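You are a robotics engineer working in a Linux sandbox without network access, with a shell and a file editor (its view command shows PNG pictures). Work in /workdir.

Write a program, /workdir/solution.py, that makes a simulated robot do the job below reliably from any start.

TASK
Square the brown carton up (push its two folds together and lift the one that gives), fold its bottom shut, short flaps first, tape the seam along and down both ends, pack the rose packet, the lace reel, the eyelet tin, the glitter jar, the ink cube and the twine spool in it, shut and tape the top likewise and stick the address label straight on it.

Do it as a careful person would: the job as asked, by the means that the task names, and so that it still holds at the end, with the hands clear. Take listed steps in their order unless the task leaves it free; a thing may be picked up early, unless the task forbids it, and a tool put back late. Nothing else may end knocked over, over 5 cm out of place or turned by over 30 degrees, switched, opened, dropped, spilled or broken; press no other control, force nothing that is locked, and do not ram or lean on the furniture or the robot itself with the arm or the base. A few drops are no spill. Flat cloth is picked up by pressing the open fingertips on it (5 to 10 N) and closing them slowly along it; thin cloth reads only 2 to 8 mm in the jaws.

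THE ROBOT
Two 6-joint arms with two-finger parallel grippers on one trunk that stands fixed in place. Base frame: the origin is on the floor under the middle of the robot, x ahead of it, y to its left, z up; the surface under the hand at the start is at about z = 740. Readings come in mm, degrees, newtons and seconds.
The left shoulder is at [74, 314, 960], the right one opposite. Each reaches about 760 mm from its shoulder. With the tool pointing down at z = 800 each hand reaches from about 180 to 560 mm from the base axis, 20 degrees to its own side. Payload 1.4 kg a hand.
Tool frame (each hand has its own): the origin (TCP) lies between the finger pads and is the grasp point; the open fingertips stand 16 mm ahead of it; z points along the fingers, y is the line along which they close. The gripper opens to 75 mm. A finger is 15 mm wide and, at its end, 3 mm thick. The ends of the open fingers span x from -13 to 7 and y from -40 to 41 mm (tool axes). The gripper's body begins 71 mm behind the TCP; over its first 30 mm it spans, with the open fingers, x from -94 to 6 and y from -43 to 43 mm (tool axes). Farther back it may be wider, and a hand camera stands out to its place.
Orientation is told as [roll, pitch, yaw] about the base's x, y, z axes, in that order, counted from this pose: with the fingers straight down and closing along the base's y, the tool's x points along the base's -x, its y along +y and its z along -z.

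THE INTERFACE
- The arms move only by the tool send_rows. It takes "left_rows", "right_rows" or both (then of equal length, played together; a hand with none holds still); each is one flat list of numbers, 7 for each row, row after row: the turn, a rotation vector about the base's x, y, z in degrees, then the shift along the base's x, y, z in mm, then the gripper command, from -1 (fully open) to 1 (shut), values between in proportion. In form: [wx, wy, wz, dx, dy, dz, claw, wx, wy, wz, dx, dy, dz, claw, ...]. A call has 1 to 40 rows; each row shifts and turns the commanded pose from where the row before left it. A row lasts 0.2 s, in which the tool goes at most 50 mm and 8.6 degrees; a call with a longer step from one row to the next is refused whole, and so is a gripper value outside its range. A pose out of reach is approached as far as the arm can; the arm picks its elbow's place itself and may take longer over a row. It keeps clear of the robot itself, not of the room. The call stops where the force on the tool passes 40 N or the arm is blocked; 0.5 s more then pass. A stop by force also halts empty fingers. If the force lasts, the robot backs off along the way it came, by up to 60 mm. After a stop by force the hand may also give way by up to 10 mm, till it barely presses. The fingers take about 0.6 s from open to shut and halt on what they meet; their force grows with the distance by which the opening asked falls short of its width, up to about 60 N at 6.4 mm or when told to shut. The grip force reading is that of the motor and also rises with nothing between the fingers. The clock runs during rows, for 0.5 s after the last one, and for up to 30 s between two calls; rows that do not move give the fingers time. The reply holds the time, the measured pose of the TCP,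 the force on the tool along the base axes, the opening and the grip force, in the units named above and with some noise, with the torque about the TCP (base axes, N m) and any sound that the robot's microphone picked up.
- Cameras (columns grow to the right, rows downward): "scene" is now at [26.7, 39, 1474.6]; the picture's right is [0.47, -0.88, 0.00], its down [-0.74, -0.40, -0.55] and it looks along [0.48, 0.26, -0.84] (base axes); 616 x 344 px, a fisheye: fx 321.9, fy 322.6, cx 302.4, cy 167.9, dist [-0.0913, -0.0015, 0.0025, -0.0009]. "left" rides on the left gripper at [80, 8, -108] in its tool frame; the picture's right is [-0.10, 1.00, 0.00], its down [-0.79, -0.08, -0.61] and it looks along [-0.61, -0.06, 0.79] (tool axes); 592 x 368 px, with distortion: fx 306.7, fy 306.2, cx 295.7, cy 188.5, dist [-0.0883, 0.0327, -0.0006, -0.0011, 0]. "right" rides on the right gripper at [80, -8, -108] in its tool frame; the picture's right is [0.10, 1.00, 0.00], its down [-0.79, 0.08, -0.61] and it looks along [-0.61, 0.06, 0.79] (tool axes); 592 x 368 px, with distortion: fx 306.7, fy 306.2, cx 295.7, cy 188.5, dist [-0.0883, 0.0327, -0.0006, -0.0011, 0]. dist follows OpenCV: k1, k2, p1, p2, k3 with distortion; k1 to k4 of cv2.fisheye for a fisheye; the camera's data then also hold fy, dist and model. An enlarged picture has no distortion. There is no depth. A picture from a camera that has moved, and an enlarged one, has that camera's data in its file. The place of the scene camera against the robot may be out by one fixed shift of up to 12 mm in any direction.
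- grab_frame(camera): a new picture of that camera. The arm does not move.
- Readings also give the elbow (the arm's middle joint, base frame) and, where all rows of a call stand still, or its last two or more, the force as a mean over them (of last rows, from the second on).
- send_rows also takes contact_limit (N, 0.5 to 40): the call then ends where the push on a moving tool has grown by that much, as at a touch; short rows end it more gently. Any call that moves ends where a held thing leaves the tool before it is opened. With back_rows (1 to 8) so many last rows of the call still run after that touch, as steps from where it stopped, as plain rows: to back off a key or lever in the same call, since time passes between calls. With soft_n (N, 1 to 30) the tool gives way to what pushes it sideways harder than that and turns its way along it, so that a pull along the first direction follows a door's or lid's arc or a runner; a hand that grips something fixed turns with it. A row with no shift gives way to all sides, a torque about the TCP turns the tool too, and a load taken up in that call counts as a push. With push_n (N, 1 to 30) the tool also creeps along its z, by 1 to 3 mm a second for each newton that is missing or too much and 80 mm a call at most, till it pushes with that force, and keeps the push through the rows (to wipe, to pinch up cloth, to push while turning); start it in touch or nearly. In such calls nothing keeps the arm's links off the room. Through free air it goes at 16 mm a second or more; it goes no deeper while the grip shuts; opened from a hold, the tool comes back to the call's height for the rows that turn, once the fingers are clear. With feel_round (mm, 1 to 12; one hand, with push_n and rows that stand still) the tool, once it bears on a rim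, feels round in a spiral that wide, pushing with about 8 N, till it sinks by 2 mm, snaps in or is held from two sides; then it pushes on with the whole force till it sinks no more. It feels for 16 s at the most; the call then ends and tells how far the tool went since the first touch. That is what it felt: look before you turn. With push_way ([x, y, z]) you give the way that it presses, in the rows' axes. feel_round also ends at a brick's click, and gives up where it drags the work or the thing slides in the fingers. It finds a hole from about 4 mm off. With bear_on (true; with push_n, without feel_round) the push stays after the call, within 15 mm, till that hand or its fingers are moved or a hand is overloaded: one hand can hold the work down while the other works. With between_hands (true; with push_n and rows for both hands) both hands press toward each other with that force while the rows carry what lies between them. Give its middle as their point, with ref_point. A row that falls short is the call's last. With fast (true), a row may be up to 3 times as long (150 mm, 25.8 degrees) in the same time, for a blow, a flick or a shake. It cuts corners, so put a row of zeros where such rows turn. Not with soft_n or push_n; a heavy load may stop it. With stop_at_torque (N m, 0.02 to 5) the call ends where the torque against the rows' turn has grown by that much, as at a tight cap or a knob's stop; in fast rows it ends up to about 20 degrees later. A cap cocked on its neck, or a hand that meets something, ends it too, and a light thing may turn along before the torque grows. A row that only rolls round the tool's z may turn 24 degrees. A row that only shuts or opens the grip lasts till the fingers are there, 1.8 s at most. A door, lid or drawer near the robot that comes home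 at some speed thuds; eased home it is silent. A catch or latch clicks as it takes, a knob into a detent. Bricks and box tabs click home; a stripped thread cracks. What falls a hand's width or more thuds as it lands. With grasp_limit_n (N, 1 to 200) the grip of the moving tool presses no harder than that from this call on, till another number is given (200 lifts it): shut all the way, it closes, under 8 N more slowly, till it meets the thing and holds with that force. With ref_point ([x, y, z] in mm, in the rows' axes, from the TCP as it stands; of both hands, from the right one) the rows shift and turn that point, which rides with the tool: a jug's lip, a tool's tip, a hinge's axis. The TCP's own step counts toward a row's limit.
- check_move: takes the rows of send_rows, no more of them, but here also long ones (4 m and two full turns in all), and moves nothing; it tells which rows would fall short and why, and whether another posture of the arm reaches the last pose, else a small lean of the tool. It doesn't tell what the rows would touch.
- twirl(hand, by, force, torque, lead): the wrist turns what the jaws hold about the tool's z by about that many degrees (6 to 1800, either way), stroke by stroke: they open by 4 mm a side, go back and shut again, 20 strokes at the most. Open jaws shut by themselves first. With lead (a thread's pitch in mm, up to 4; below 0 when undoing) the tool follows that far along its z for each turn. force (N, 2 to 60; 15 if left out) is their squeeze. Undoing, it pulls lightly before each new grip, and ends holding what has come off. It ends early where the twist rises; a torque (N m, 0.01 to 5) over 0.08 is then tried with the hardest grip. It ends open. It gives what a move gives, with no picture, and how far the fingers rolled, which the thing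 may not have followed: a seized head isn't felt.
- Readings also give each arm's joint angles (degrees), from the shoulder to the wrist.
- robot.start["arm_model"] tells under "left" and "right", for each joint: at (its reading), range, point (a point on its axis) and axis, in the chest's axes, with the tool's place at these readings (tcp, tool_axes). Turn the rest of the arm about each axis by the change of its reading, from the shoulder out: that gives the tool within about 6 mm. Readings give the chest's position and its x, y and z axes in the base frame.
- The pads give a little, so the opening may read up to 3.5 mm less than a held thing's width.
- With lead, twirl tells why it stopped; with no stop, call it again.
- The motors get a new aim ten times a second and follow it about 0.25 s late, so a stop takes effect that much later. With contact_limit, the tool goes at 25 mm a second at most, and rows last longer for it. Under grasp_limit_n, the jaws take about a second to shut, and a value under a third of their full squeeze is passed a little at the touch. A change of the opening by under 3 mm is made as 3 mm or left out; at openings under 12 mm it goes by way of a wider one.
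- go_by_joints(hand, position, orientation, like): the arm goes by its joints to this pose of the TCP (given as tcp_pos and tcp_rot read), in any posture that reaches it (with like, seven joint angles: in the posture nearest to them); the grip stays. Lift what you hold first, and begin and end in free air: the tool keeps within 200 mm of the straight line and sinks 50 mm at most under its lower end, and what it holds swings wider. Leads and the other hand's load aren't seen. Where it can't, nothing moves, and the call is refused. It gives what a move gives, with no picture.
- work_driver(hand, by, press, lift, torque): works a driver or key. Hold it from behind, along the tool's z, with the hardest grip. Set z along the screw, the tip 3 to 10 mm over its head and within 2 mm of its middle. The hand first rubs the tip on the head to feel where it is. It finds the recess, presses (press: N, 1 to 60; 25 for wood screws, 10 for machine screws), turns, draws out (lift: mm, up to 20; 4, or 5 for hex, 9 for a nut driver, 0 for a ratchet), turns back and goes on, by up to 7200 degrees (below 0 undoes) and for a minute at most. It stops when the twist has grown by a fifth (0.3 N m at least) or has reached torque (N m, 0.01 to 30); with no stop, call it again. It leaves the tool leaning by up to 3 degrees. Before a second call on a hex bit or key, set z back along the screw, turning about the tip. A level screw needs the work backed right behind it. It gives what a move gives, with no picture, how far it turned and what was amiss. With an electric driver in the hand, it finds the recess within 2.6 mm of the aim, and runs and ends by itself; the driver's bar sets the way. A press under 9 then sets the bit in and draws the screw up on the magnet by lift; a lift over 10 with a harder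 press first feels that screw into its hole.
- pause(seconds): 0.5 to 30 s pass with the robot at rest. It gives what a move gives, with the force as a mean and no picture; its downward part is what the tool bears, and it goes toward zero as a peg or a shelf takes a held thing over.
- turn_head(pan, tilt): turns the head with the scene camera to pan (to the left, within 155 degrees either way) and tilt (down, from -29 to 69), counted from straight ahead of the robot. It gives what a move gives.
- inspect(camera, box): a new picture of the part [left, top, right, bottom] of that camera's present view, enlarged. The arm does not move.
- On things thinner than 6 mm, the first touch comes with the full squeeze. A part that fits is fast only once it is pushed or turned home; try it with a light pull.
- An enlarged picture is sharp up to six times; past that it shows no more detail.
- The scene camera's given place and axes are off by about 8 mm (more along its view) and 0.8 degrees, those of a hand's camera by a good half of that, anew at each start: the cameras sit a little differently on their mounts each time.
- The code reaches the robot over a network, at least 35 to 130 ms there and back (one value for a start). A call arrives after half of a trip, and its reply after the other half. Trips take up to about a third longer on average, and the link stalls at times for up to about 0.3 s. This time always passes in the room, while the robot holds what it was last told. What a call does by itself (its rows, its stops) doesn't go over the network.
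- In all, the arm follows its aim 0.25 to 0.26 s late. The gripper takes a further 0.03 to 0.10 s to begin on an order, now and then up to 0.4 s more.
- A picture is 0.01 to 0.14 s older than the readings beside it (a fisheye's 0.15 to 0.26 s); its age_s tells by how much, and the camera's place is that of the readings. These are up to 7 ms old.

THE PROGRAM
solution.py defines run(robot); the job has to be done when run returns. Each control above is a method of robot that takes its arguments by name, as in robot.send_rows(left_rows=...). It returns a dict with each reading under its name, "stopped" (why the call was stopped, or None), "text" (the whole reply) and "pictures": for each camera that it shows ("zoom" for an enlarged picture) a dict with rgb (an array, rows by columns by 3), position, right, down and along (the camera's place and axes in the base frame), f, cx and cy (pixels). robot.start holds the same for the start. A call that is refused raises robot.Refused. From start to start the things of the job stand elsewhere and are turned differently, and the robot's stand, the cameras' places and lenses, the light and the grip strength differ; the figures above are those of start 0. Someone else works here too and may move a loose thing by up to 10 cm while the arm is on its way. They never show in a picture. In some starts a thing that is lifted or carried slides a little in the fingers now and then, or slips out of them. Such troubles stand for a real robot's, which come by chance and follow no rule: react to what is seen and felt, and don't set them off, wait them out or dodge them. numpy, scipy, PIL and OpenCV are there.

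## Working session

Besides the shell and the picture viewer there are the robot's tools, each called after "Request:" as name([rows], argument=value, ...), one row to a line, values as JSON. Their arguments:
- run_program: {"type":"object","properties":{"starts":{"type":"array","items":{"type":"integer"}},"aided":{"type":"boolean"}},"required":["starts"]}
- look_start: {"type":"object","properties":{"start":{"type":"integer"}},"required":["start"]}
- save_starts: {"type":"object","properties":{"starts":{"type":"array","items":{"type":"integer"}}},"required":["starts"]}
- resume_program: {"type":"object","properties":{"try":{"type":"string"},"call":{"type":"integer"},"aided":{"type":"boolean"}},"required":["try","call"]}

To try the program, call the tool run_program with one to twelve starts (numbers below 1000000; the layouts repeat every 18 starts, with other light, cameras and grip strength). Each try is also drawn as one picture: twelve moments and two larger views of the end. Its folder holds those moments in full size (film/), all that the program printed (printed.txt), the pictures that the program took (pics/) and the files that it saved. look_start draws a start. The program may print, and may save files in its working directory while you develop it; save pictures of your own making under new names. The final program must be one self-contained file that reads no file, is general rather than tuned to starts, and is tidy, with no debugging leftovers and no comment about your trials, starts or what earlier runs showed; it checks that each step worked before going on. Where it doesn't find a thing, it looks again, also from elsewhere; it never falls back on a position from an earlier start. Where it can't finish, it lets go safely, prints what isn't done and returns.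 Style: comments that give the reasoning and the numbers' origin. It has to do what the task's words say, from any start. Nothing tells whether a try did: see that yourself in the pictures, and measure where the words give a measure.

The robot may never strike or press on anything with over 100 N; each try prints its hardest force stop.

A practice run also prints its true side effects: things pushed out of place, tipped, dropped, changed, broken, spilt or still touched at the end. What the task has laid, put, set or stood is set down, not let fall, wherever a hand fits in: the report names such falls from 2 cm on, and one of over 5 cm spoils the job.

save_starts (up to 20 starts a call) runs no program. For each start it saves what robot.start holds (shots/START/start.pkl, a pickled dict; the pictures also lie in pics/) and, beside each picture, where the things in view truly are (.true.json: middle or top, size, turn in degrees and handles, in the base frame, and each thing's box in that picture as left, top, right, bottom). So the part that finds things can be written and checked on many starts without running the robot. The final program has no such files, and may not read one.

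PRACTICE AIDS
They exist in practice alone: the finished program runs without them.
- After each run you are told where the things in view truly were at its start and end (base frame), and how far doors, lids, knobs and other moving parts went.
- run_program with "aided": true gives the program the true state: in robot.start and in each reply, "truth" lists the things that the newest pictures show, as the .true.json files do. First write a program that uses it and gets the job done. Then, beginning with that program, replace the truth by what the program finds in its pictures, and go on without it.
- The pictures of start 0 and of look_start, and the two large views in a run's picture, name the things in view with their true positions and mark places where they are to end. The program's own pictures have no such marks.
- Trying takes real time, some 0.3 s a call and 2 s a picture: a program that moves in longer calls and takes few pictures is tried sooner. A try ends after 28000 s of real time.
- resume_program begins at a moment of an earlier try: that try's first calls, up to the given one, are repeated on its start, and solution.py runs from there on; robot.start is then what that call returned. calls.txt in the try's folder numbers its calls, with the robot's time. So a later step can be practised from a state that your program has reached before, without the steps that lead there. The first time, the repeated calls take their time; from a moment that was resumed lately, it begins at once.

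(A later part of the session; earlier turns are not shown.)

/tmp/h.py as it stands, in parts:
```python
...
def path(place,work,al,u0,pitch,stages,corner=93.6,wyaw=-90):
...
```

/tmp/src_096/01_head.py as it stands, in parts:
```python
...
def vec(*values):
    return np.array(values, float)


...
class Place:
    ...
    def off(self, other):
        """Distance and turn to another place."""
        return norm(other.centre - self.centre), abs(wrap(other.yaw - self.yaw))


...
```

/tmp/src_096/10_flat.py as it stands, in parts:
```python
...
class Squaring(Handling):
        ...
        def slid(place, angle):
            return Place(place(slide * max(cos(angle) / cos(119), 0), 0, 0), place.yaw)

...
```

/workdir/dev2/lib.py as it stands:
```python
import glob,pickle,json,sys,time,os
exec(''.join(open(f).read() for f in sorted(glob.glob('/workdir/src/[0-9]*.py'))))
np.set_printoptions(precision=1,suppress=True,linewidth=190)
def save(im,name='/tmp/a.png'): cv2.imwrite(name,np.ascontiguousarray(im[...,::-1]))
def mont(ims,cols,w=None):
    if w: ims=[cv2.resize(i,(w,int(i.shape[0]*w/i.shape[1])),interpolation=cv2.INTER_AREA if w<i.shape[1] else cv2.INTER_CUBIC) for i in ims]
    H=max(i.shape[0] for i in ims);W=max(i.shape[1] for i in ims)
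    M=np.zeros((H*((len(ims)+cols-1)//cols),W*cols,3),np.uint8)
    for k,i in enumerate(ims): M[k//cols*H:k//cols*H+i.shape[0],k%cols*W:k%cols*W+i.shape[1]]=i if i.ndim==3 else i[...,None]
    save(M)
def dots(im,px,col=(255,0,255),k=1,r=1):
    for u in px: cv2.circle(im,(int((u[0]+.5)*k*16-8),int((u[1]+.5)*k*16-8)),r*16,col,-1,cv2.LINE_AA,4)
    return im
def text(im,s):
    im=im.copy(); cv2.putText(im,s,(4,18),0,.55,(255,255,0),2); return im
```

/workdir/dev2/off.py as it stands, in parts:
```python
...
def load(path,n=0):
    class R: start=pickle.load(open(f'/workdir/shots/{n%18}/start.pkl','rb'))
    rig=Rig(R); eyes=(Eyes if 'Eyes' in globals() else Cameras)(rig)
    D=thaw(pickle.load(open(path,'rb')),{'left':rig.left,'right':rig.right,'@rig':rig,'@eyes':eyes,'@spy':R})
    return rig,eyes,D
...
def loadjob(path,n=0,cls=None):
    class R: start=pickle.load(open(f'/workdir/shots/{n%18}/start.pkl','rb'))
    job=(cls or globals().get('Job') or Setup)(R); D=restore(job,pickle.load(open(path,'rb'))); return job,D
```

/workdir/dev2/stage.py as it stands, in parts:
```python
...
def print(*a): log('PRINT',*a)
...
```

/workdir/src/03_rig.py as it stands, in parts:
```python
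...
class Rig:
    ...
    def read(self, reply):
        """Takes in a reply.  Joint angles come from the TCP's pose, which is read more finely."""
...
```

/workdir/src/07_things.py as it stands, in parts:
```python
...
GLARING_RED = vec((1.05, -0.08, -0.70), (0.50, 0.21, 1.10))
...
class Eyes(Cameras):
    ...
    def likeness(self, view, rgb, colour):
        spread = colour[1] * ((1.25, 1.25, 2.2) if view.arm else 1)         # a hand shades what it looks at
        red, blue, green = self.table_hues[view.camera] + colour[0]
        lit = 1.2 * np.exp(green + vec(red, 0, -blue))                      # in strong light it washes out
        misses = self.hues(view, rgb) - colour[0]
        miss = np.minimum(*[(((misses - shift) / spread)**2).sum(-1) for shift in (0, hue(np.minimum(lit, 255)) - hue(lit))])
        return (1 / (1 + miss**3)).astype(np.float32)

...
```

View /tmp/a.png

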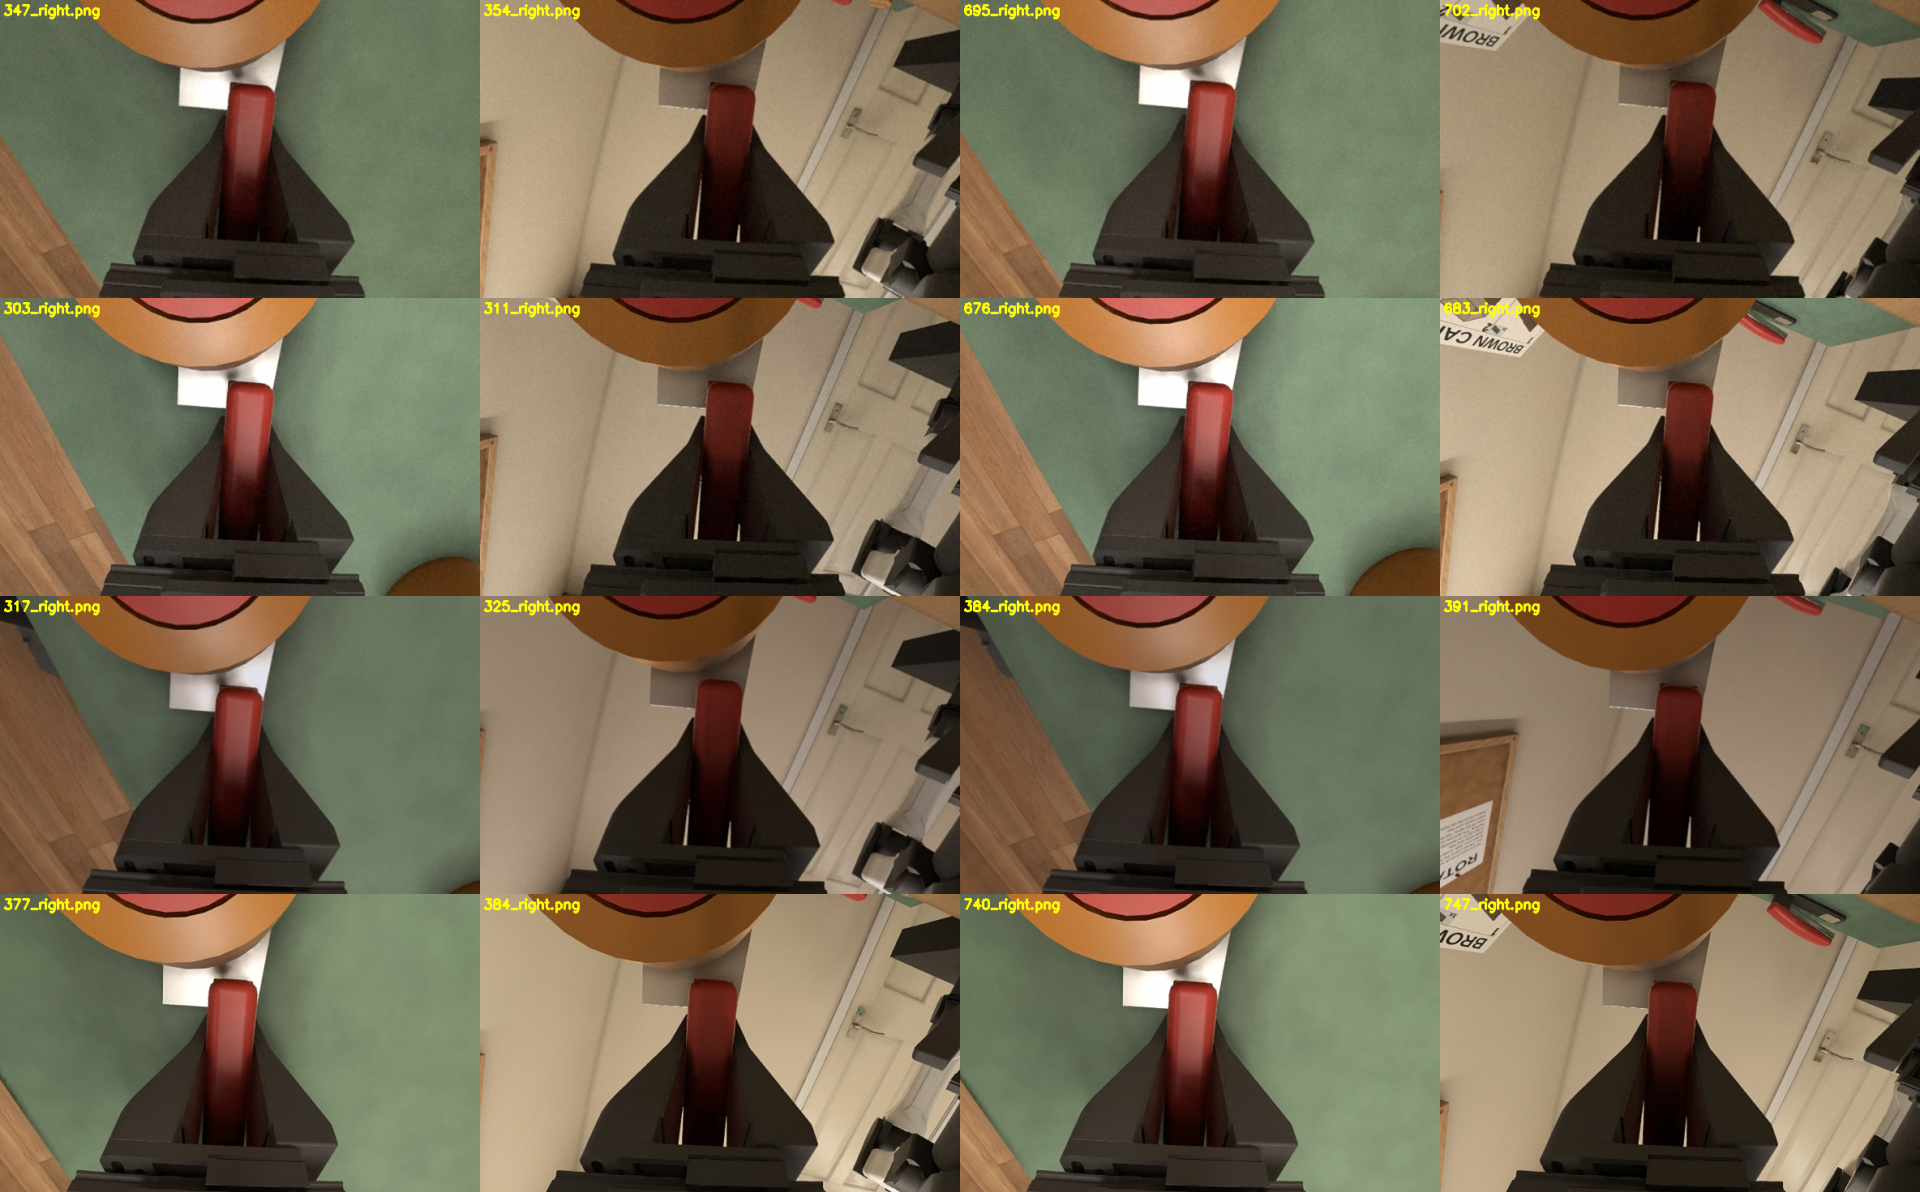

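```bash
cd /workdir; cat dev2/off.py; cat > /tmp/s1.py <<'E'
exec(open('/workdir/dev2/off.py').read())
import glob,re,os,json
for d in sorted(glob.glob('/workdir/runs/1[01]*_start*')):
    out=open(d+'/out.txt').read() if os.path.exists(d+'/out.txt') else ''
    sc=re.findall(r'slid([0-9.]+) ',out)
    if not sc: continue
    ks=sorted(glob.glob(d+'/k_*.pkl'))
    if not ks: continue
    S=pickle.load(open(ks[0],'rb'))
    j,D=loadjob(ks[0],int(d.split('start')[1])%18 if not os.path.exists('/workdir/shots/%s'%d.split('start')[1]) else int(d.split('start')[1]))
    fs=sorted(glob.glob(d+'/pics/*_right.png'),key=lambda f:int(os.path.basename(f).split('_')[0]))
    # pictures that look level are those of the check
    res=[]
    for a,b in zip(fs,fs[1:]):
        J=json.load(open(b[:-4]+'.json'))
        if J['along'][2]>-0.2:
            row=[]
            for f in (a,b):
                rgb=cv2.imread(f)[...,::-1]
                class V: arm=j.right; camera='right'
                red=j.eyes.likeness(V,rgb[:150],GLARING_RED)>0.5
                hub=red[:70,170:330]; han=red[70:,250:370]
                row.append((hub.sum(0).mean(),np.mean(np.nonzero(hub)[1]) if hub.any() else 0,np.percentile(han.sum(0),80)))
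            res.append('%s %s'%(vec(*row[0]),vec(*row[1])-row[0]))
    print(os.path.basename(d),sc); print('   '+'\n   '.join(res))
E
python3 /tmp/s1.py 2>&1 | tail -90
```

```text
exec(open('/workdir/dev2/lib.py').read())
_src=open('/workdir/dev2/spy.py').read().replace("_out = open('out.txt', 'w')","_out=sys.stdout"); exec(_src)
def load(path,n=0):
    class R: start=pickle.load(open(f'/workdir/shots/{n%18}/start.pkl','rb'))
    rig=Rig(R); eyes=(Eyes if 'Eyes' in globals() else Cameras)(rig)
    D=thaw(pickle.load(open(path,'rb')),{'left':rig.left,'right':rig.right,'@rig':rig,'@eyes':eyes,'@spy':R})
    return rig,eyes,D
def ring(place):
    o,n=flat_outline(); return place.centre+((o+n*25)*[1,1,0]+TABLE*EZ)@place.axes.T
NAMES=['rose packet','lace reel','eyelet tin','glitter jar','ink cube','twine spool']
def truth_map(t,place):
    "maps true xy/yaw into my frame, given the carton in both"
    d=place.yaw-t['yaw']; return lambda o,key='centre': Place(place.centre+turn(EZ,d)@(at_height(np.ravel(o[key]),0)-at_height(t['centre'],0)),o.get('yaw',0)+d)
def loadjob(path,n=0,cls=None):
    class R: start=pickle.load(open(f'/workdir/shots/{n%18}/start.pkl','rb'))
    job=(cls or globals().get('Job') or Setup)(R); D=restore(job,pickle.load(open(path,'rb'))); return job,D
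   [16.4 72.7 43. ] [-0.6 -0.  -7.8]
111_start109 ['0.10', '0.18']
   [0. 0. 0.] [0.  0.  0.2]
   [0. 0. 0.] [0. 0. 0.]
   [0. 0. 0.] [0.  0.  7.2]
   [0.  0.  7.2] [ 0.   0.  -7.2]
   [0. 0. 0.] [0. 0. 0.]
   [43.3 73.4 23. ] [-1.5 -0.9 -8. ]
   [43.2 73.3 26. ] [ -2.5  -1.7 -11. ]
111_start110 ['0.14', '0.28']
   [0. 0. 0.] [ 0.  0. 11.]
   [ 0.  0. 11.] [ 0.  0. -3.]
   [0. 0. 8.] [ 0.  0. -8.]
   [0. 0. 0.] [0. 0. 0.]
   [0. 0. 0.] [0. 0. 0.]
   [13.6 74.5 38. ] [-0.9 -0.3 -7. ]
   [12.6 73.5 38. ] [-0.8  0.1 -6. ]
111_start111 ['0.46', '0.24', '0.18']
   [0. 0. 0.] [0. 0. 0.]
   [0. 0. 0.] [1.  3.1 0. ]
   [0. 0. 0.] [  7.7 145.    0. ]
   [ 6.3 78.3  0. ] [ -6.3 -78.3   0. ]
   [  2.4 149.4   0. ] [ 12.2 -92.9   8. ]
   [14.6 56.5  8. ] [-14.6 -56.5  -8. ]
   [24.3 62.5 32. ] [-11.4  -3.    4. ]
   [22.  61.4 34. ] [-0.6 -0.5 -7. ]
   [25.2 63.1 32. ] [-0.8 -0.8 -7. ]
111_start112 ['0.09', '0.22', '0.23']
   [0. 0. 0.] [0. 0. 9.]
   [0.  0.  3.4] [ 0.   0.  -3.4]
   [0. 0. 0.] [0. 0. 0.]
   [38.  73.6 28. ] [-1.2  0.6 -6. ]
   [41.1 74.2 26. ] [-1.  0. -8.]
   [38.5 74.3 26. ] [-1.  -0.1 -7. ]
111_start113 ['0.18', '0.57', '0.51', '0.51', '0.53', '0.55']
   [0. 0. 0.] [0. 0. 9.]
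   [0. 0. 9.] [0.  0.  7.2]
   [ 0. 29.  0.] [ -0. -29.   0.]
   [0. 0. 0.] [ 0.  0. 12.]
   [ 0.  0. 12.] [  0.   0. -12.]
   [14.2 76.7 41. ] [-1.1 -0.2 -6. ]
   [10.5 76.3 44. ] [-0.8 -0.1 -6. ]
   [13.9 77.7 41. ] [-0.8 -0.3 -6. ]
   [12.8 76.8 43. ] [-0.8  0.5 -6.8]
   [10.9 74.9 44. ] [-0.9  1.  -5. ]
   [10.  77.7 45. ] [-0.6  0.1 -6. ]
111_start114 ['0.11', '0.37', '0.43', '0.41', '0.44', '0.40']
   [0. 0. 0.] [ 0.   0.  13.2]
   [0. 0. 0.] [0. 0. 0.]
   [0. 0. 0.] [0.  0.  9.2]
   [  2.9 132.3   0. ] [  -2.9 -132.3    0. ]
   [32.2 72.1 26. ] [-1.2  0.1 -6. ]
   [35.7 72.6 23. ] [-1.1  0.3 -4. ]
   [27.8 71.2 29. ] [-1.1  0.5 -4. ]
   [32.1 71.3 25. ] [-1.5  0.8 -5. ]
   [27.1 71.1 30. ] [-1.1  0.6 -5. ]
   [30.4 72.2 27. ] [-0.8 -0.2 -5. ]
111_start116 ['0.12', '0.53', '0.45', '0.48', '0.45', '0.44']
   [  2.2 154.1   0. ] [  -2.2 -154.1    0. ]
   [0. 0. 0.] [ 0.5 55.5  0. ]
   [ 0.5 55.5  0. ] [  2.3 -42.1   0. ]
   [0. 0. 0.] [ 2.5 43.5  0. ]
   [18.4 57.6 32. ] [-0.9 -0.2 -5.8]
   [15.1 55.1 35. ] [-1.4  1.1 -6. ]
   [22.1 58.2 29. ] [-1.6  0.1 -7. ]
   [17.7 56.9 32.2] [-1.3 -0.1 -6.2]
   [17.2 57.3 32. ] [-0.7 -0.2 -5. ]
   [18.7 57.4 32. ] [-0.9  0.2 -6. ]
111_start119 ['0.08', '0.09']
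   [0. 0. 0.] [0.  0.  3.2]
   [0.  0.  3.2] [17.2 83.4  7.8]
   [58.6 79.7 16. ] [ -1.4  -0.4 -10.8]
   [56.  80.5 17.2] [ -1.1  -0.4 -10.2]
111_start122 ['0.08', '0.14']
   [0. 0. 0.] [ 0.  0. 23.]
   [0. 0. 0.] [  1.3 107.   21. ]
   [  1.3 107.   21. ] [  -1.3 -107.   -21. ]
   [  3.8 143.    0. ] [  -1.8 -135.5    0. ]
   [37.9 69.5 32. ] [ -0.7  -0.1 -10.8]
   [37.  70.8 32. ] [ -1.3  -1.3 -11. ]
111_start125 ['0.13', '0.42', '0.44', '0.44', '0.41', '0.43']
   [0. 0. 0.] [0.  0.  3.2]
   [0.  0.  3.2] [ 0.   0.  -3.2]
   [0. 0. 0.] [0. 0. 0.]
   [12.  47.6 40. ] [-0.3  0.  -5.8]
   [15.2 50.3 38. ] [-0.2  0.1 -6. ]
   [13.3 48.2 39. ] [-0.2  0.4 -5. ]
   [13.8 51.  38. ] [-0.3 -0.3 -5. ]
   [15.  50.3 38. ] [-0.3 -0.  -5. ]
   [13.3 50.7 38. ] [-0.3 -0.3 -4. ]
```

```bash
cd /workdir; python3 /tmp/s1.py 2>&1 | head -n -90 | grep -v "\[0. 0. 0.\]"; grep -n "slid\|PRINT\|@ taped\|@ half\|tape share\|ok " runs/111_start111/out.txt | cut -c1-220
```

```text
111_start108 ['0.20', '0.28']
   [15.2 72.7 44. ] [-0.6  0.1 -9. ]
1: ok calibrate 69 t128
2: ok survey 77 t128
17: ok make_room 104 t196
43: ok erect 205 t376
47: ok bring 207 t376
51: ok fold_shorts 216 t412
56: ok bring 235 t455
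71:  @ slid0.46 296 t590 [393.0, -127.0, 876.0] -1.0 90 lbf=96.5 lw=87.7 fbf=90.4 bbf=90.4 rbf=95.7 | l [ 1.9 -5.   4.1] F[-2.  1. 19.] w75.1 | r [-5.2 -0.7 -4.6] F[-7. -1. -7.] w21.9
72:PRINT At 590 s: the tape gun has slid in the fingers.
105:  @ slid0.24 361 t728 [369.0, -107.0, 876.0] -15.0 90 lbf=96.4 lw=91.5 bbf=90.5 fbf=90.5 rbf=95.6 | l [ 2.  -5.   3.6] F[-1.  2. 20.] w74.8 | r [-4.3  0.1 -1.8] F[-4.  0. -4.] w21.9
121:  @ half 377 t748 [369.0, -108.0, 876.0] -15.0 90 lbf=96.4 lw=91.5 bbf=90.5 fbf=90.5 rbf=95.6 | l [ 1.3 -6.4  3.4] F[-1.  2. 19.] w74.8 | r [-0.8 -1.4 -5.3] F[ 4. -0.  3.] w21.9
140:PRINT At 802 s: the tape gun's roller does not find the carton where it should be.
168:  @ slid0.18 467 t930 [391.0, -125.0, 876.0] -9.0 90 lbf=96.7 lw=91.5 bbf=90.5 fbf=90.5 | l [ 0.1 -3.3  3.4] F[-2.  2. 20.] w74.5 | r [-3.1  1.1 -1.3] F[-1.  0. -2.] w21.9
184:  @ half 483 t950 [391.0, -126.0, 876.0] -9.0 90 lbf=96.7 lw=91.4 bbf=90.5 fbf=90.5 | l [ 0.2 -4.1  3.1] F[-2.  2. 21.] w74.5 | r [ 1.2 -0.5 -6. ] F[ 3. -1.  3.] w21.9
213:  @ taped 525 t1021 [391.0, -125.0, 876.0] -9.0 90 bbf=90.5 lbf=96.7 fbf=90.3 lw=91.4 rbf=95.6 | l [-1.1 -0.1 -3.8] F[-1.  0. -2.] w0.0 | r [-2.  -1.8 -3.7] F[-0. -1. -5.] w21.9
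216:  tape share 1.00 rips 34
217: ok tape_shut 535 t1045
221:  tape share 1.00 rips 34
230:  tape share 0.00 rips 34
233: ok turn_over 579 t1134
249: ok pack 632 t1245
264: ok pack 677 t1320
276: ok pack 704 t1361
288: ok pack 729 t1403
300: ok pack 755 t1443
312: ok pack 780 t1481
316: ok bring 782 t1481
320:PRINT At 1498 s: a move was cut short (stopped in row 16 (right hand): the force on the tool passed its limit at 49 N (the readings are from after the stop); the commanded pose is now the measured one).
326:PRINT At 1537 s: a move was cut short (stopped in row 16 (right hand): the force on the tool passed its limit at 50 N (the readings are from after the stop); the commanded pose is now the measured one).
332:PRINT At 1576 s: a move was cut short (stopped in row 16 (right hand): the force on the tool passed its limit at 52 N (the readings are from after the stop); the commanded pose is now the measured one).
```

```bash
cd /workdir; dev2/lg 111_start111 190 | sed -n '/== square/,/== over/p' | head -220
```

```text
== square call 205 t376
  see 206 [397.2 -20.9] -90.1 corner 89.6 [0.8 0.3] [0.  3.4]  score 0.97 off 0 0
 ok bring 207 t376
  see 208 [397.4 -20.8] -90.1 corner 89.6 [0.8 0.3] [0.  3.5]  score 0.96 off 0 0
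  @ shorts 214 t407 [317.0, -25.0, 876.0] -91.0 90 lbf=158.7 rbf=157.4 lw=89.5 rw=89.5 | l [-0.1  0.6 -0.5] F[-2. -2.  0.] w0.0 | r [0.  1.9 1.4] F[-1.  1.  1.] w0.0
 ok fold_shorts 216 t412
  see 219 [397.4 -20.5] -90.1 corner 89.5 [92. 92.] [-1.1  3.6]  score 0.97 off 0 0
  see 234 [389.2 -30.8] -0.0 corner 87.8 [92.1 92.1] [0.1 1. ]  score 0.89 off 6 0
 ok bring 235 t455
  still tape gun True score 0.66 off 3 0
  see 255 [389.  -30.9] -0.0 corner 87.8 [92.1 92.3] [0.2 0.9]  score 0.67 off 0 0
  @ longs 260 t512 [393.0, -125.0, 876.0] -1.0 90 fbf=90.4 bbf=90.4 lbf=96.5 rbf=95.7 lw=87.7 rw=87.7 | l [-3.   6.2 -0.9] F[-2.  7. 13.] w0.0 | r [-3.4 -5.5 -1.2] F[ 2. -6. 13.] w0.0
  see 266 [391.  -31.7] -0.1 corner 87.3 [92.1 92.3] [50.4 52.3]  score 0.82 off 2 0
  @ longs 270 t538 [393.0, -126.0, 876.0] -2.0 90 bbf=90.4 rbf=95.7 lbf=96.5 fbf=51.3 rw=87.7 lw=87.7 | l [-0.4  2.4 -0.5] F[-2.  3. 10.] w0.0
  @ longs 273 t546 [393.0, -127.0, 876.0] -2.0 90 bbf=90.4 fbf=90.4 rbf=95.7 lbf=96.5 rw=87.7 lw=87.7 | l [-0.4  2.1 -0.5] F[-2.  2. 10.] w0.0 | r [-0.6 -1.  -0.7] F[ 2. -0. 10.] w0.0
  @ astride 277 t556 [393.0, -126.0, 876.0] -2.0 90 fbf=90.4 lbf=96.5 lw=87.7 bbf=90.4 rbf=95.7 rw=87.7 | l [ 2.7 -3.2  3.3] F[-1.  2. 14.] w74.8 | r [-0.7 -0.7 -0.6] F[-0.  0.  8.] w0.0
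  still tape gun True score 0.74 off 2 0
  @ slid0.46 296 t590 [393.0, -127.0, 876.0] -1.0 90 lbf=96.5 lw=87.7 fbf=90.4 bbf=90.4 rbf=95.7 | l [ 1.9 -5.   4.1] F[-2.  1. 19.] w75.1 | r [-5.2 -0.7 -4.6] F[-7. -1. -7.] w21.9
PRINT At 590 s: the tape gun has slid in the fingers.
 line 2393, in tape_shut  line 2480, in tape_seam
  @ trouble 297 t590 [393.0, -127.0, 876.0] -1.0 90 lbf=96.5 lw=87.7 fbf=90.4 bbf=90.4 rbf=95.7 | l [ 1.9 -5.   4.1] F[-2.  1. 19.] w75.1 | r [-5.2 -0.7 -4.6] F[-7. -1. -7.] w21.9
  see 311 [303.6 -73. ] -31.6 corner 87.1 [93.6 92.3] [48.6 51.5]  score 0.79 off 0 0
  see 312 [303.6 -73. ] -31.6 corner 87.1 [93.6 92.3] [48.6 51.5]  score 0.79 off 97 32
  drag [303.6 -73. ] -31.6 [395. -30.] 0.0 (((0, 5, 929.25), -35, 35), 12)
  see 331 [379.9 -12.3] -14.0 corner 90.9 [94.6 92.2] [52.3 53.4]  score 0.80 off 23 14
  @ longs 335 t676 [370.0, -105.0, 876.0] -15.0 90 bbf=90.5 lbf=96.4 rbf=95.6 fbf=53.5 lw=91.5 rw=91.5 | l [-0.4  1.1 -0.6] F[ 3.  1. 11.] w0.0
  @ longs 338 t684 [370.0, -105.0, 876.0] -15.0 90 bbf=90.5 fbf=90.4 lbf=96.4 rbf=95.6 lw=91.5 rw=91.5 | l [-0.4  0.7 -0.7] F[ 2.  1. 10.] w0.0 | r [-0.5 -3.  -0.7] F[-2. -1.  8.] w0.0
  @ astride 342 t695 [370.0, -105.0, 876.0] -15.0 90 fbf=90.5 lbf=96.4 lw=91.5 bbf=90.1 rbf=95.6 rw=91.5 | l [ 2.  -4.2  3.5] F[-0.  2. 16.] w74.8 | r [-0.7 -2.8 -0.7] F[-2. -0.  8.] w0.0
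  still tape gun True score 0.74 off 2 0
  @ slid0.24 361 t728 [369.0, -107.0, 876.0] -15.0 90 lbf=96.4 lw=91.5 bbf=90.5 fbf=90.5 rbf=95.6 | l [ 2.  -5.   3.6] F[-1.  2. 20.] w74.8 | r [-4.3  0.1 -1.8] F[-4.  0. -4.] w21.9
  @ half 377 t748 [369.0, -108.0, 876.0] -15.0 90 lbf=96.4 lw=91.5 bbf=90.5 fbf=90.5 rbf=95.6 | l [ 1.3 -6.4  3.4] F[-1.  2. 19.] w74.8 | r [-0.8 -1.4 -5.3] F[ 4. -0.  3.] w21.9
PRINT At 802 s: the tape gun's roller does not find the carton where it should be.
 line 2393, in tape_shut  line 2505, in tape_seam  line 2463, in press  line 2453, in roll
  @ trouble 408 t802 [371.0, -102.0, 876.0] -15.0 90 bbf=90.5 lbf=96.6 fbf=90.4 lw=91.5 rbf=95.6 | l [1.3 1.5 0.6] F[ 3.  3. 18.] w0.0 | r [-2.8  7.8 27.2] F[-15.   1.   7.] w21.9
  see 422 [380.5 -12.1] -13.9 corner 91.1 [94.6 92.2] [82.7 85.6]  score 0.91 off 1 0
  drag [380.5 -12.1] -13.9 [395. -30.] 0.0 (((0, 5, 929.25), -35, 35), 12)
  see 438 [392.3 -30. ] -7.7 corner 91.6 [94.6 92.1] [83.3 82.4]  score 0.93 off 3 8
  @ longs 442 t879 [391.0, -128.0, 876.0] -9.0 90 bbf=90.5 lbf=96.7 fbf=90.4 rbf=95.6 lw=91.5 rw=91.5 | l [ 0.9  2.4 -0.5] F[-1.  2.  8.] w0.0
  @ longs 445 t887 [391.0, -126.0, 876.0] -9.0 90 fbf=90.4 bbf=90.5 rbf=95.6 lbf=96.7 rw=91.5 lw=91.5 | l [ 0.8  3.8 -0.9] F[-1.  4. 11.] w0.0 | r [ 0.2 -4.1 -0.7] F[ 2. -5. 12.] w0.0
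  @ astride 449 t897 [391.0, -123.0, 876.0] -9.0 90 fbf=90.4 lbf=96.7 lw=91.5 bbf=90.5 rbf=95.6 rw=91.5 | l [ 0.3 -1.8  3.5] F[-1.  3. 18.] w74.5 | r [ 1.5 -0.7 -0.9] F[-1. -2. 11.] w0.0
  still tape gun True score 0.74 off 2 0
  @ slid0.18 467 t930 [391.0, -125.0, 876.0] -9.0 90 lbf=96.7 lw=91.5 bbf=90.5 fbf=90.5 | l [ 0.1 -3.3  3.4] F[-2.  2. 20.] w74.5 | r [-3.1  1.1 -1.3] F[-1.  0. -2.] w21.9
  @ half 483 t950 [391.0, -126.0, 876.0] -9.0 90 lbf=96.7 lw=91.4 bbf=90.5 fbf=90.5 | l [ 0.2 -4.1  3.1] F[-2.  2. 21.] w74.5 | r [ 1.2 -0.5 -6. ] F[ 3. -1.  3.] w21.9
  @ near 516 t1006 [391.0, -123.0, 876.0] -9.0 90 bbf=90.5 lbf=96.7 fbf=90.4 lw=91.4 rbf=95.6 | l [0.7 0.3 1.1] F[ 3.  1. 16.] w0.0 | r [-2.8  3.   7.2] F[-8.  1. -1.] w22.1
  @ taped 525 t1021 [391.0, -125.0, 876.0] -9.0 90 bbf=90.5 lbf=96.7 fbf=90.3 lw=91.4 rbf=95.6 | l [-1.1 -0.1 -3.8] F[-1.  0. -2.] w0.0 | r [-2.  -1.8 -3.7] F[-0. -1. -5.] w21.9
  see 533 [392.6 -31.2] -7.6 corner 91.7 [94.6 92. ] [89.6 90. ]  score 0.87 off 1 0
  tape share 1.00 rips 34
 ok tape_shut 535 t1045
== bottom call 535 t1045
  see 536 [392.7 -31.2] -7.6 corner 91.7 [90.  89.9] [89.7 90. ]  score 0.44 off 0 0
  tape share 1.00 rips 34
  @ turned 547 t1071 [373.0, -119.0, 926.0] -15.0 91 bbf=90.5 fbf=90.3 btf=6.1 lbf=96.2 rbf=94.5 | l [-0.6  2.9 -1.2] F[-1. 12. -1.] w0.0 | r [-0.6  1.8  1. ] F[-7. -8.  0.] w0.0
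  @ landed 549 t1075 [403.0, -125.0, 865.0] -49.0 91 bbf=90.5 fbf=90.3 btf=6.1 lbf=95.8 rbf=94.1 lw=91.4 | l [-0.2  1.1 -0.5] F[-3. 11. -0.] w0.0 | r [-0.6  0.5  1.9] F[-5. -9. -0.] w0.0
  see 555 [407.6 -28.8] -7.2 corner 90.1 [90.1 90. ] [89.7 89.7] on end score 0.68 off 15 0
  @ turned 565 t1115 [365.0, -115.0, 880.0] 173.0 92 btf=6.1 fbf=90.3 bbf=90.4 lbf=94.4 rbf=92.1 | l [-0.1  2.8 -0.4] F[-2. 12. -1.] w0.0 | r [0.  2.  1.4] F[ -3. -10.   0.] w0.0
  @ landed 567 t1121 [392.0, -119.0, 799.0] 173.0 92 btf=6.1 fbf=90.3 bbf=90.4 lbf=94 lw=91.4 | l [-0.3  1.2 -0.5] F[ 1. 12.  0.] w0.0 | r [-0.2  1.4  2.1] F[ -5. -10.   1.] w0.0
  see 574 [396.3 -30.7] -9.4 corner 91.1 [90. 90.] [89.8 89.1]  score 0.58 off 11 2
  tape share 0.00 rips 34
  see 578 [395.  -29.8] -8.5 corner 90.3 [0.5 0.3] [1.6 1.7]  score 0.78 off 2 1
 ok turn_over 579 t1134
== over call 579 t1134
```

```bash
cd /workdir; dev2/lg 111_start111 230 | sed -n '/== tin/,$p' | head -50; ls runs/111_start111/m7[89]* runs/111_start111/m8*; dev2/lg 111_start115 200 | tail -45
```

```text
== tin call 755 t1443
  see 756 [343.7 -24.6] -90.1 corner 88.7 [ 1.5 -0.9] [1.2 4.6]  score 1.00 off 0 0
  pick lace reel left 5 True 53.5 score 0.82 764
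  see 765 [343.8 -24.4] -90.1 corner 88.7 [ 1.5 -0.8] [1.2 4.6]  score 1.00 off 0 0
  @ set 772 t1468 [266.0, -27.0, 792.0] 89.0 90 bbf=90.3 rbf=90 lbf=90 rw=91.4 lw=91.4 btf=4 | l [-1.2 -1.   0.6] F[-0.  1.  1.] w53.5
  found lace reel 777 [  0.5 -34.5   0. ] score 0.78
  truly | cket [  6.  -58.9   0. ] 0 | reel [  0.6 -34.   35. ] 2 |  tin [-2.5 30.  35. ] 2 | cube [35.8 11.6  0. ] 5 |  jar [-12.    1.8  -3.5] 0 | pool [ 4.9 62.1 -3. ] 0
  see 779 [343.9 -24.5] -90.1 corner 88.7 [ 1.6 -0.8] [1.2 4.7]  score 1.00 off 0 0
 ok pack 780 t1481
== reel call 780 t1481
  see 781 [343.8 -24.6] -90.1 corner 88.7 [ 1.5 -0.8] [1.2 4.7]  score 1.00 off 0 0
 ok bring 782 t1481
  see 783 [343.7 -24.6] -90.1 corner 88.7 [ 1.5 -0.8] [1.2 4.6]  score 1.00 off 0 0
   ! stopped 787 stopped in row 16 (right hand): the force on the tool passed its limit at 49 N (the readings are fro
PRINT At 1498 s: a move was cut short (stopped in row 16 (right hand): the force on the tool passed its limit at 49 N (the readings are from after the stop); the commanded pose is now the measured one).
 line 2091, in fold_shorts  line 2903, in follow  line 441, in follow
  @ trouble 788 t1498 [266.0, -25.0, 792.0] 89.0 90 rtf=2.3 rw=91.4 lw=91.4 rbf=90 lbf=90 | l [0. 0. 0.] F[0. 2. 1.] w0.0 | r [0. 0. 0.] F[-1. -4.  3.] w0.0
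  see 796 [344.3 -26.4] -90.0 corner 88.7 [2.3 1.5] [1.2 4.7]  score 1.00 off 2 0
   ! stopped 800 stopped in row 16 (right hand): the force on the tool passed its limit at 50 N (the readings are fro
PRINT At 1537 s: a move was cut short (stopped in row 16 (right hand): the force on the tool passed its limit at 50 N (the readings are from after the stop); the commanded pose is now the measured one).
 line 2091, in fold_shorts  line 2903, in follow  line 441, in follow
  @ trouble 801 t1537 [267.0, -28.0, 792.0] 89.0 90 rtf=2.3 rw=91.4 lw=91.4 rbf=90 lbf=90 | l [0. 0. 0.] F[-1.  2.  1.] w0.0 | r [0. 0. 0.] F[ 0. -1.  2.] w0.0
  see 809 [344.9 -29.1] -90.0 corner 88.7 [2.1 1.8] [1.2 4.7]  score 1.00 off 3 0
   ! stopped 813 stopped in row 16 (right hand): the force on the tool passed its limit at 52 N (the readings are fro
PRINT At 1576 s: a move was cut short (stopped in row 16 (right hand): the force on the tool passed its limit at 52 N (the readings are from after the stop); the commanded pose is now the measured one).
 line 2091, in fold_shorts  line 2903, in follow  line 441, in follow
  @ trouble 814 t1576 [267.0, -31.0, 792.0] 89.0 90 rtf=2.3 rw=91.4 lw=91.4 rbf=89.9 lbf=89.9 | l [0. 0. 0.] F[1. 0. 1.] w0.0 | r [0. 0. 0.] F[-0.  0.  3.] w0.0
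  File "solution.py", line 2935, in attempt
  File "solution.py", line 1365, in attempt
  File "solution.py", line 2091, in fold_shorts
  File "solution.py", line 2903, in follow
  File "solution.py", line 441, in follow
<run_path>.Trouble: a move was cut short (stopped in row 16 (right hand): the force on the tool passed its limit at 52 N (the readings are from after the stop); the commanded pose is now the measured 
  @ fail 822 t1600 [267.0, -35.0, 792.0] 89.0 90
== fail call 822 t1600
real 2000
runs/111_start111/m780_seen.png
runs/111_start111/m782_seen.png
runs/111_start111/m784_seen.png
runs/111_start111/m788_trouble.png
runs/111_start111/m797_seen.png
runs/111_start111/m801_trouble.png
runs/111_start111/m810_seen.png
runs/111_start111/m814_trouble.png
runs/111_start111/m822_fail.png
  put [257. 368.]
  still twine spool False score 0.91 off 65 0
  pick twine spool left 0 False 65.2 score 0.91 132
  pick twine spool left 0 True 45.4 score 0.90 139
  put [321. 312.]
  pick eyelet tin left 0 True 50.7 score 0.75 151
  put [417. 312.]
  flat [358.6  36.2] -103.0 [348.0, 33.0, 742.0]
  drag [358.6  36.2] -103.0 [408.  50.] -90.0 (((110.0, 0, 753.0), np.float64(143.2988338971398), 40), 8)
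  flat [403.9  53.5] -91.7 [393.0, 50.0, 742.0]
 ok make_room 172 t332
== room call 172 t332
  flat [403.9  53.5] -91.7 [393.0, 50.0, 742.0]
  @ pinned 190 t360 [397.0, 50.0, 742.0] -93.0 0 | l [-0.5  0.2  0.5] F[ 1. -3. 12.] w74.1 | r [ 0.3  0.  -1.3] F[ 1.  0. -2.] w75.0
  @ lifted 194 t370 [397.0, 50.0, 742.0] -92.0 0 lw=14.1 | l [-0.6  0.4  0.5] F[ 1. -2. 11.] w74.3 | r [ 0.7 -2.2 -1.6] F[ 0. -2. -1.] w75.0
  @ stop 203 t386 [396.0, 54.0, 749.0] -92.0 4 lw=4.8 | l [-0.2 -0.4  0.8] F[ 2.  1. 10.] w0.0 | r [ 1.7 -2.4 -2.8] F[ 2. -0. -1.] w75.0
  @ bent 236 t437 [396.0, -28.0, 748.0] -91.0 3 rw=123.5 lw=123.5 | l [-0.8 -0.2 -1.4] F[-2.  1.  0.] w0.0 | r [ 0.5  4.  -1.5] F[-1. -2.  1.] w0.0
  @ alone 240 t443 [395.0, -30.0, 742.0] -93.0 0 rw=124.8 | l [ 0.7  0.1 -2.9] F[ 3. -0. -2.] w0.0 | r [ 0.3 -1.5 -2.1] F[-3. -3.  1.] w0.0
  @ held 243 t458 [396.0, -16.0, 742.0] -93.0 0 rw=135 | l [ 0.9  0.3 -2.5] F[ 1.  0. -2.] w0.0 | r [ 0.2 -4.1 -1.5] F[-0. -3.  4.] w0.0
  @ freed 246 t464 [396.0, -15.0, 742.0] -93.0 0 | l [ 0.9  0.3 -2.4] F[ 0. -0.  0.] w0.0 | r [ 1.7 -1.  -0.3] F[4. 2. 0.] w0.0
  see 250 [406.8 -11.8] -92.9 corner 94.3 [0.8 0.8] [2.8 0. ]  score 0.95 off 24 1
PRINT At 473 s: the left hand cannot reach [267.  28. 925.].
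 line 2066, in erect  line 2049, in stand_up  line 2023, in pinch  line 571, in travel
  @ trouble 252 t473 [396.0, -15.0, 742.0] -93.0 0
  see 254 [407.1 -11.5] -92.9 corner 94.2 [0.8 0.8] [2.2 0. ]  score 0.97 off 0 0
PRINT At 476 s: the left hand cannot reach [267.  28. 925.].
 line 2066, in erect  line 2049, in stand_up  line 2023, in pinch  line 571, in travel
  @ trouble 256 t476 [396.0, -15.0, 742.0] -93.0 0
  see 258 [407.1 -11.5] -92.9 corner 94.2 [0.8 0.8] [2.3 0. ]  score 0.97 off 0 0
PRINT At 480 s: the left hand cannot reach [267.  28. 925.].
 line 2066, in erect  line 2049, in stand_up  line 2023, in pinch  line 571, in travel
  @ trouble 260 t480 [396.0, -15.0, 742.0] -93.0 0
  see 262 [407.1 -11.5] -92.9 corner 94.2 [0.8 0.8] [2.3 0. ]  score 0.97 off 0 0
PRINT At 484 s: the left hand cannot reach [267.  28. 925.].
 line 2066, in erect  line 2049, in stand_up  line 2023, in pinch  line 571, in travel
  @ trouble 264 t484 [396.0, -15.0, 742.0] -93.0 0
  File "solution.py", line 1365, in attempt
  File "solution.py", line 2066, in erect
  File "solution.py", line 2049, in stand_up
  File "solution.py", line 2023, in pinch
  File "solution.py", line 571, in travel
<run_path>.Trouble: the left hand cannot reach [267.  28. 925.]
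  @ fail 266 t488 [396.0, -15.0, 742.0] -93.0 0
== fail call 266 t488
real 531
```

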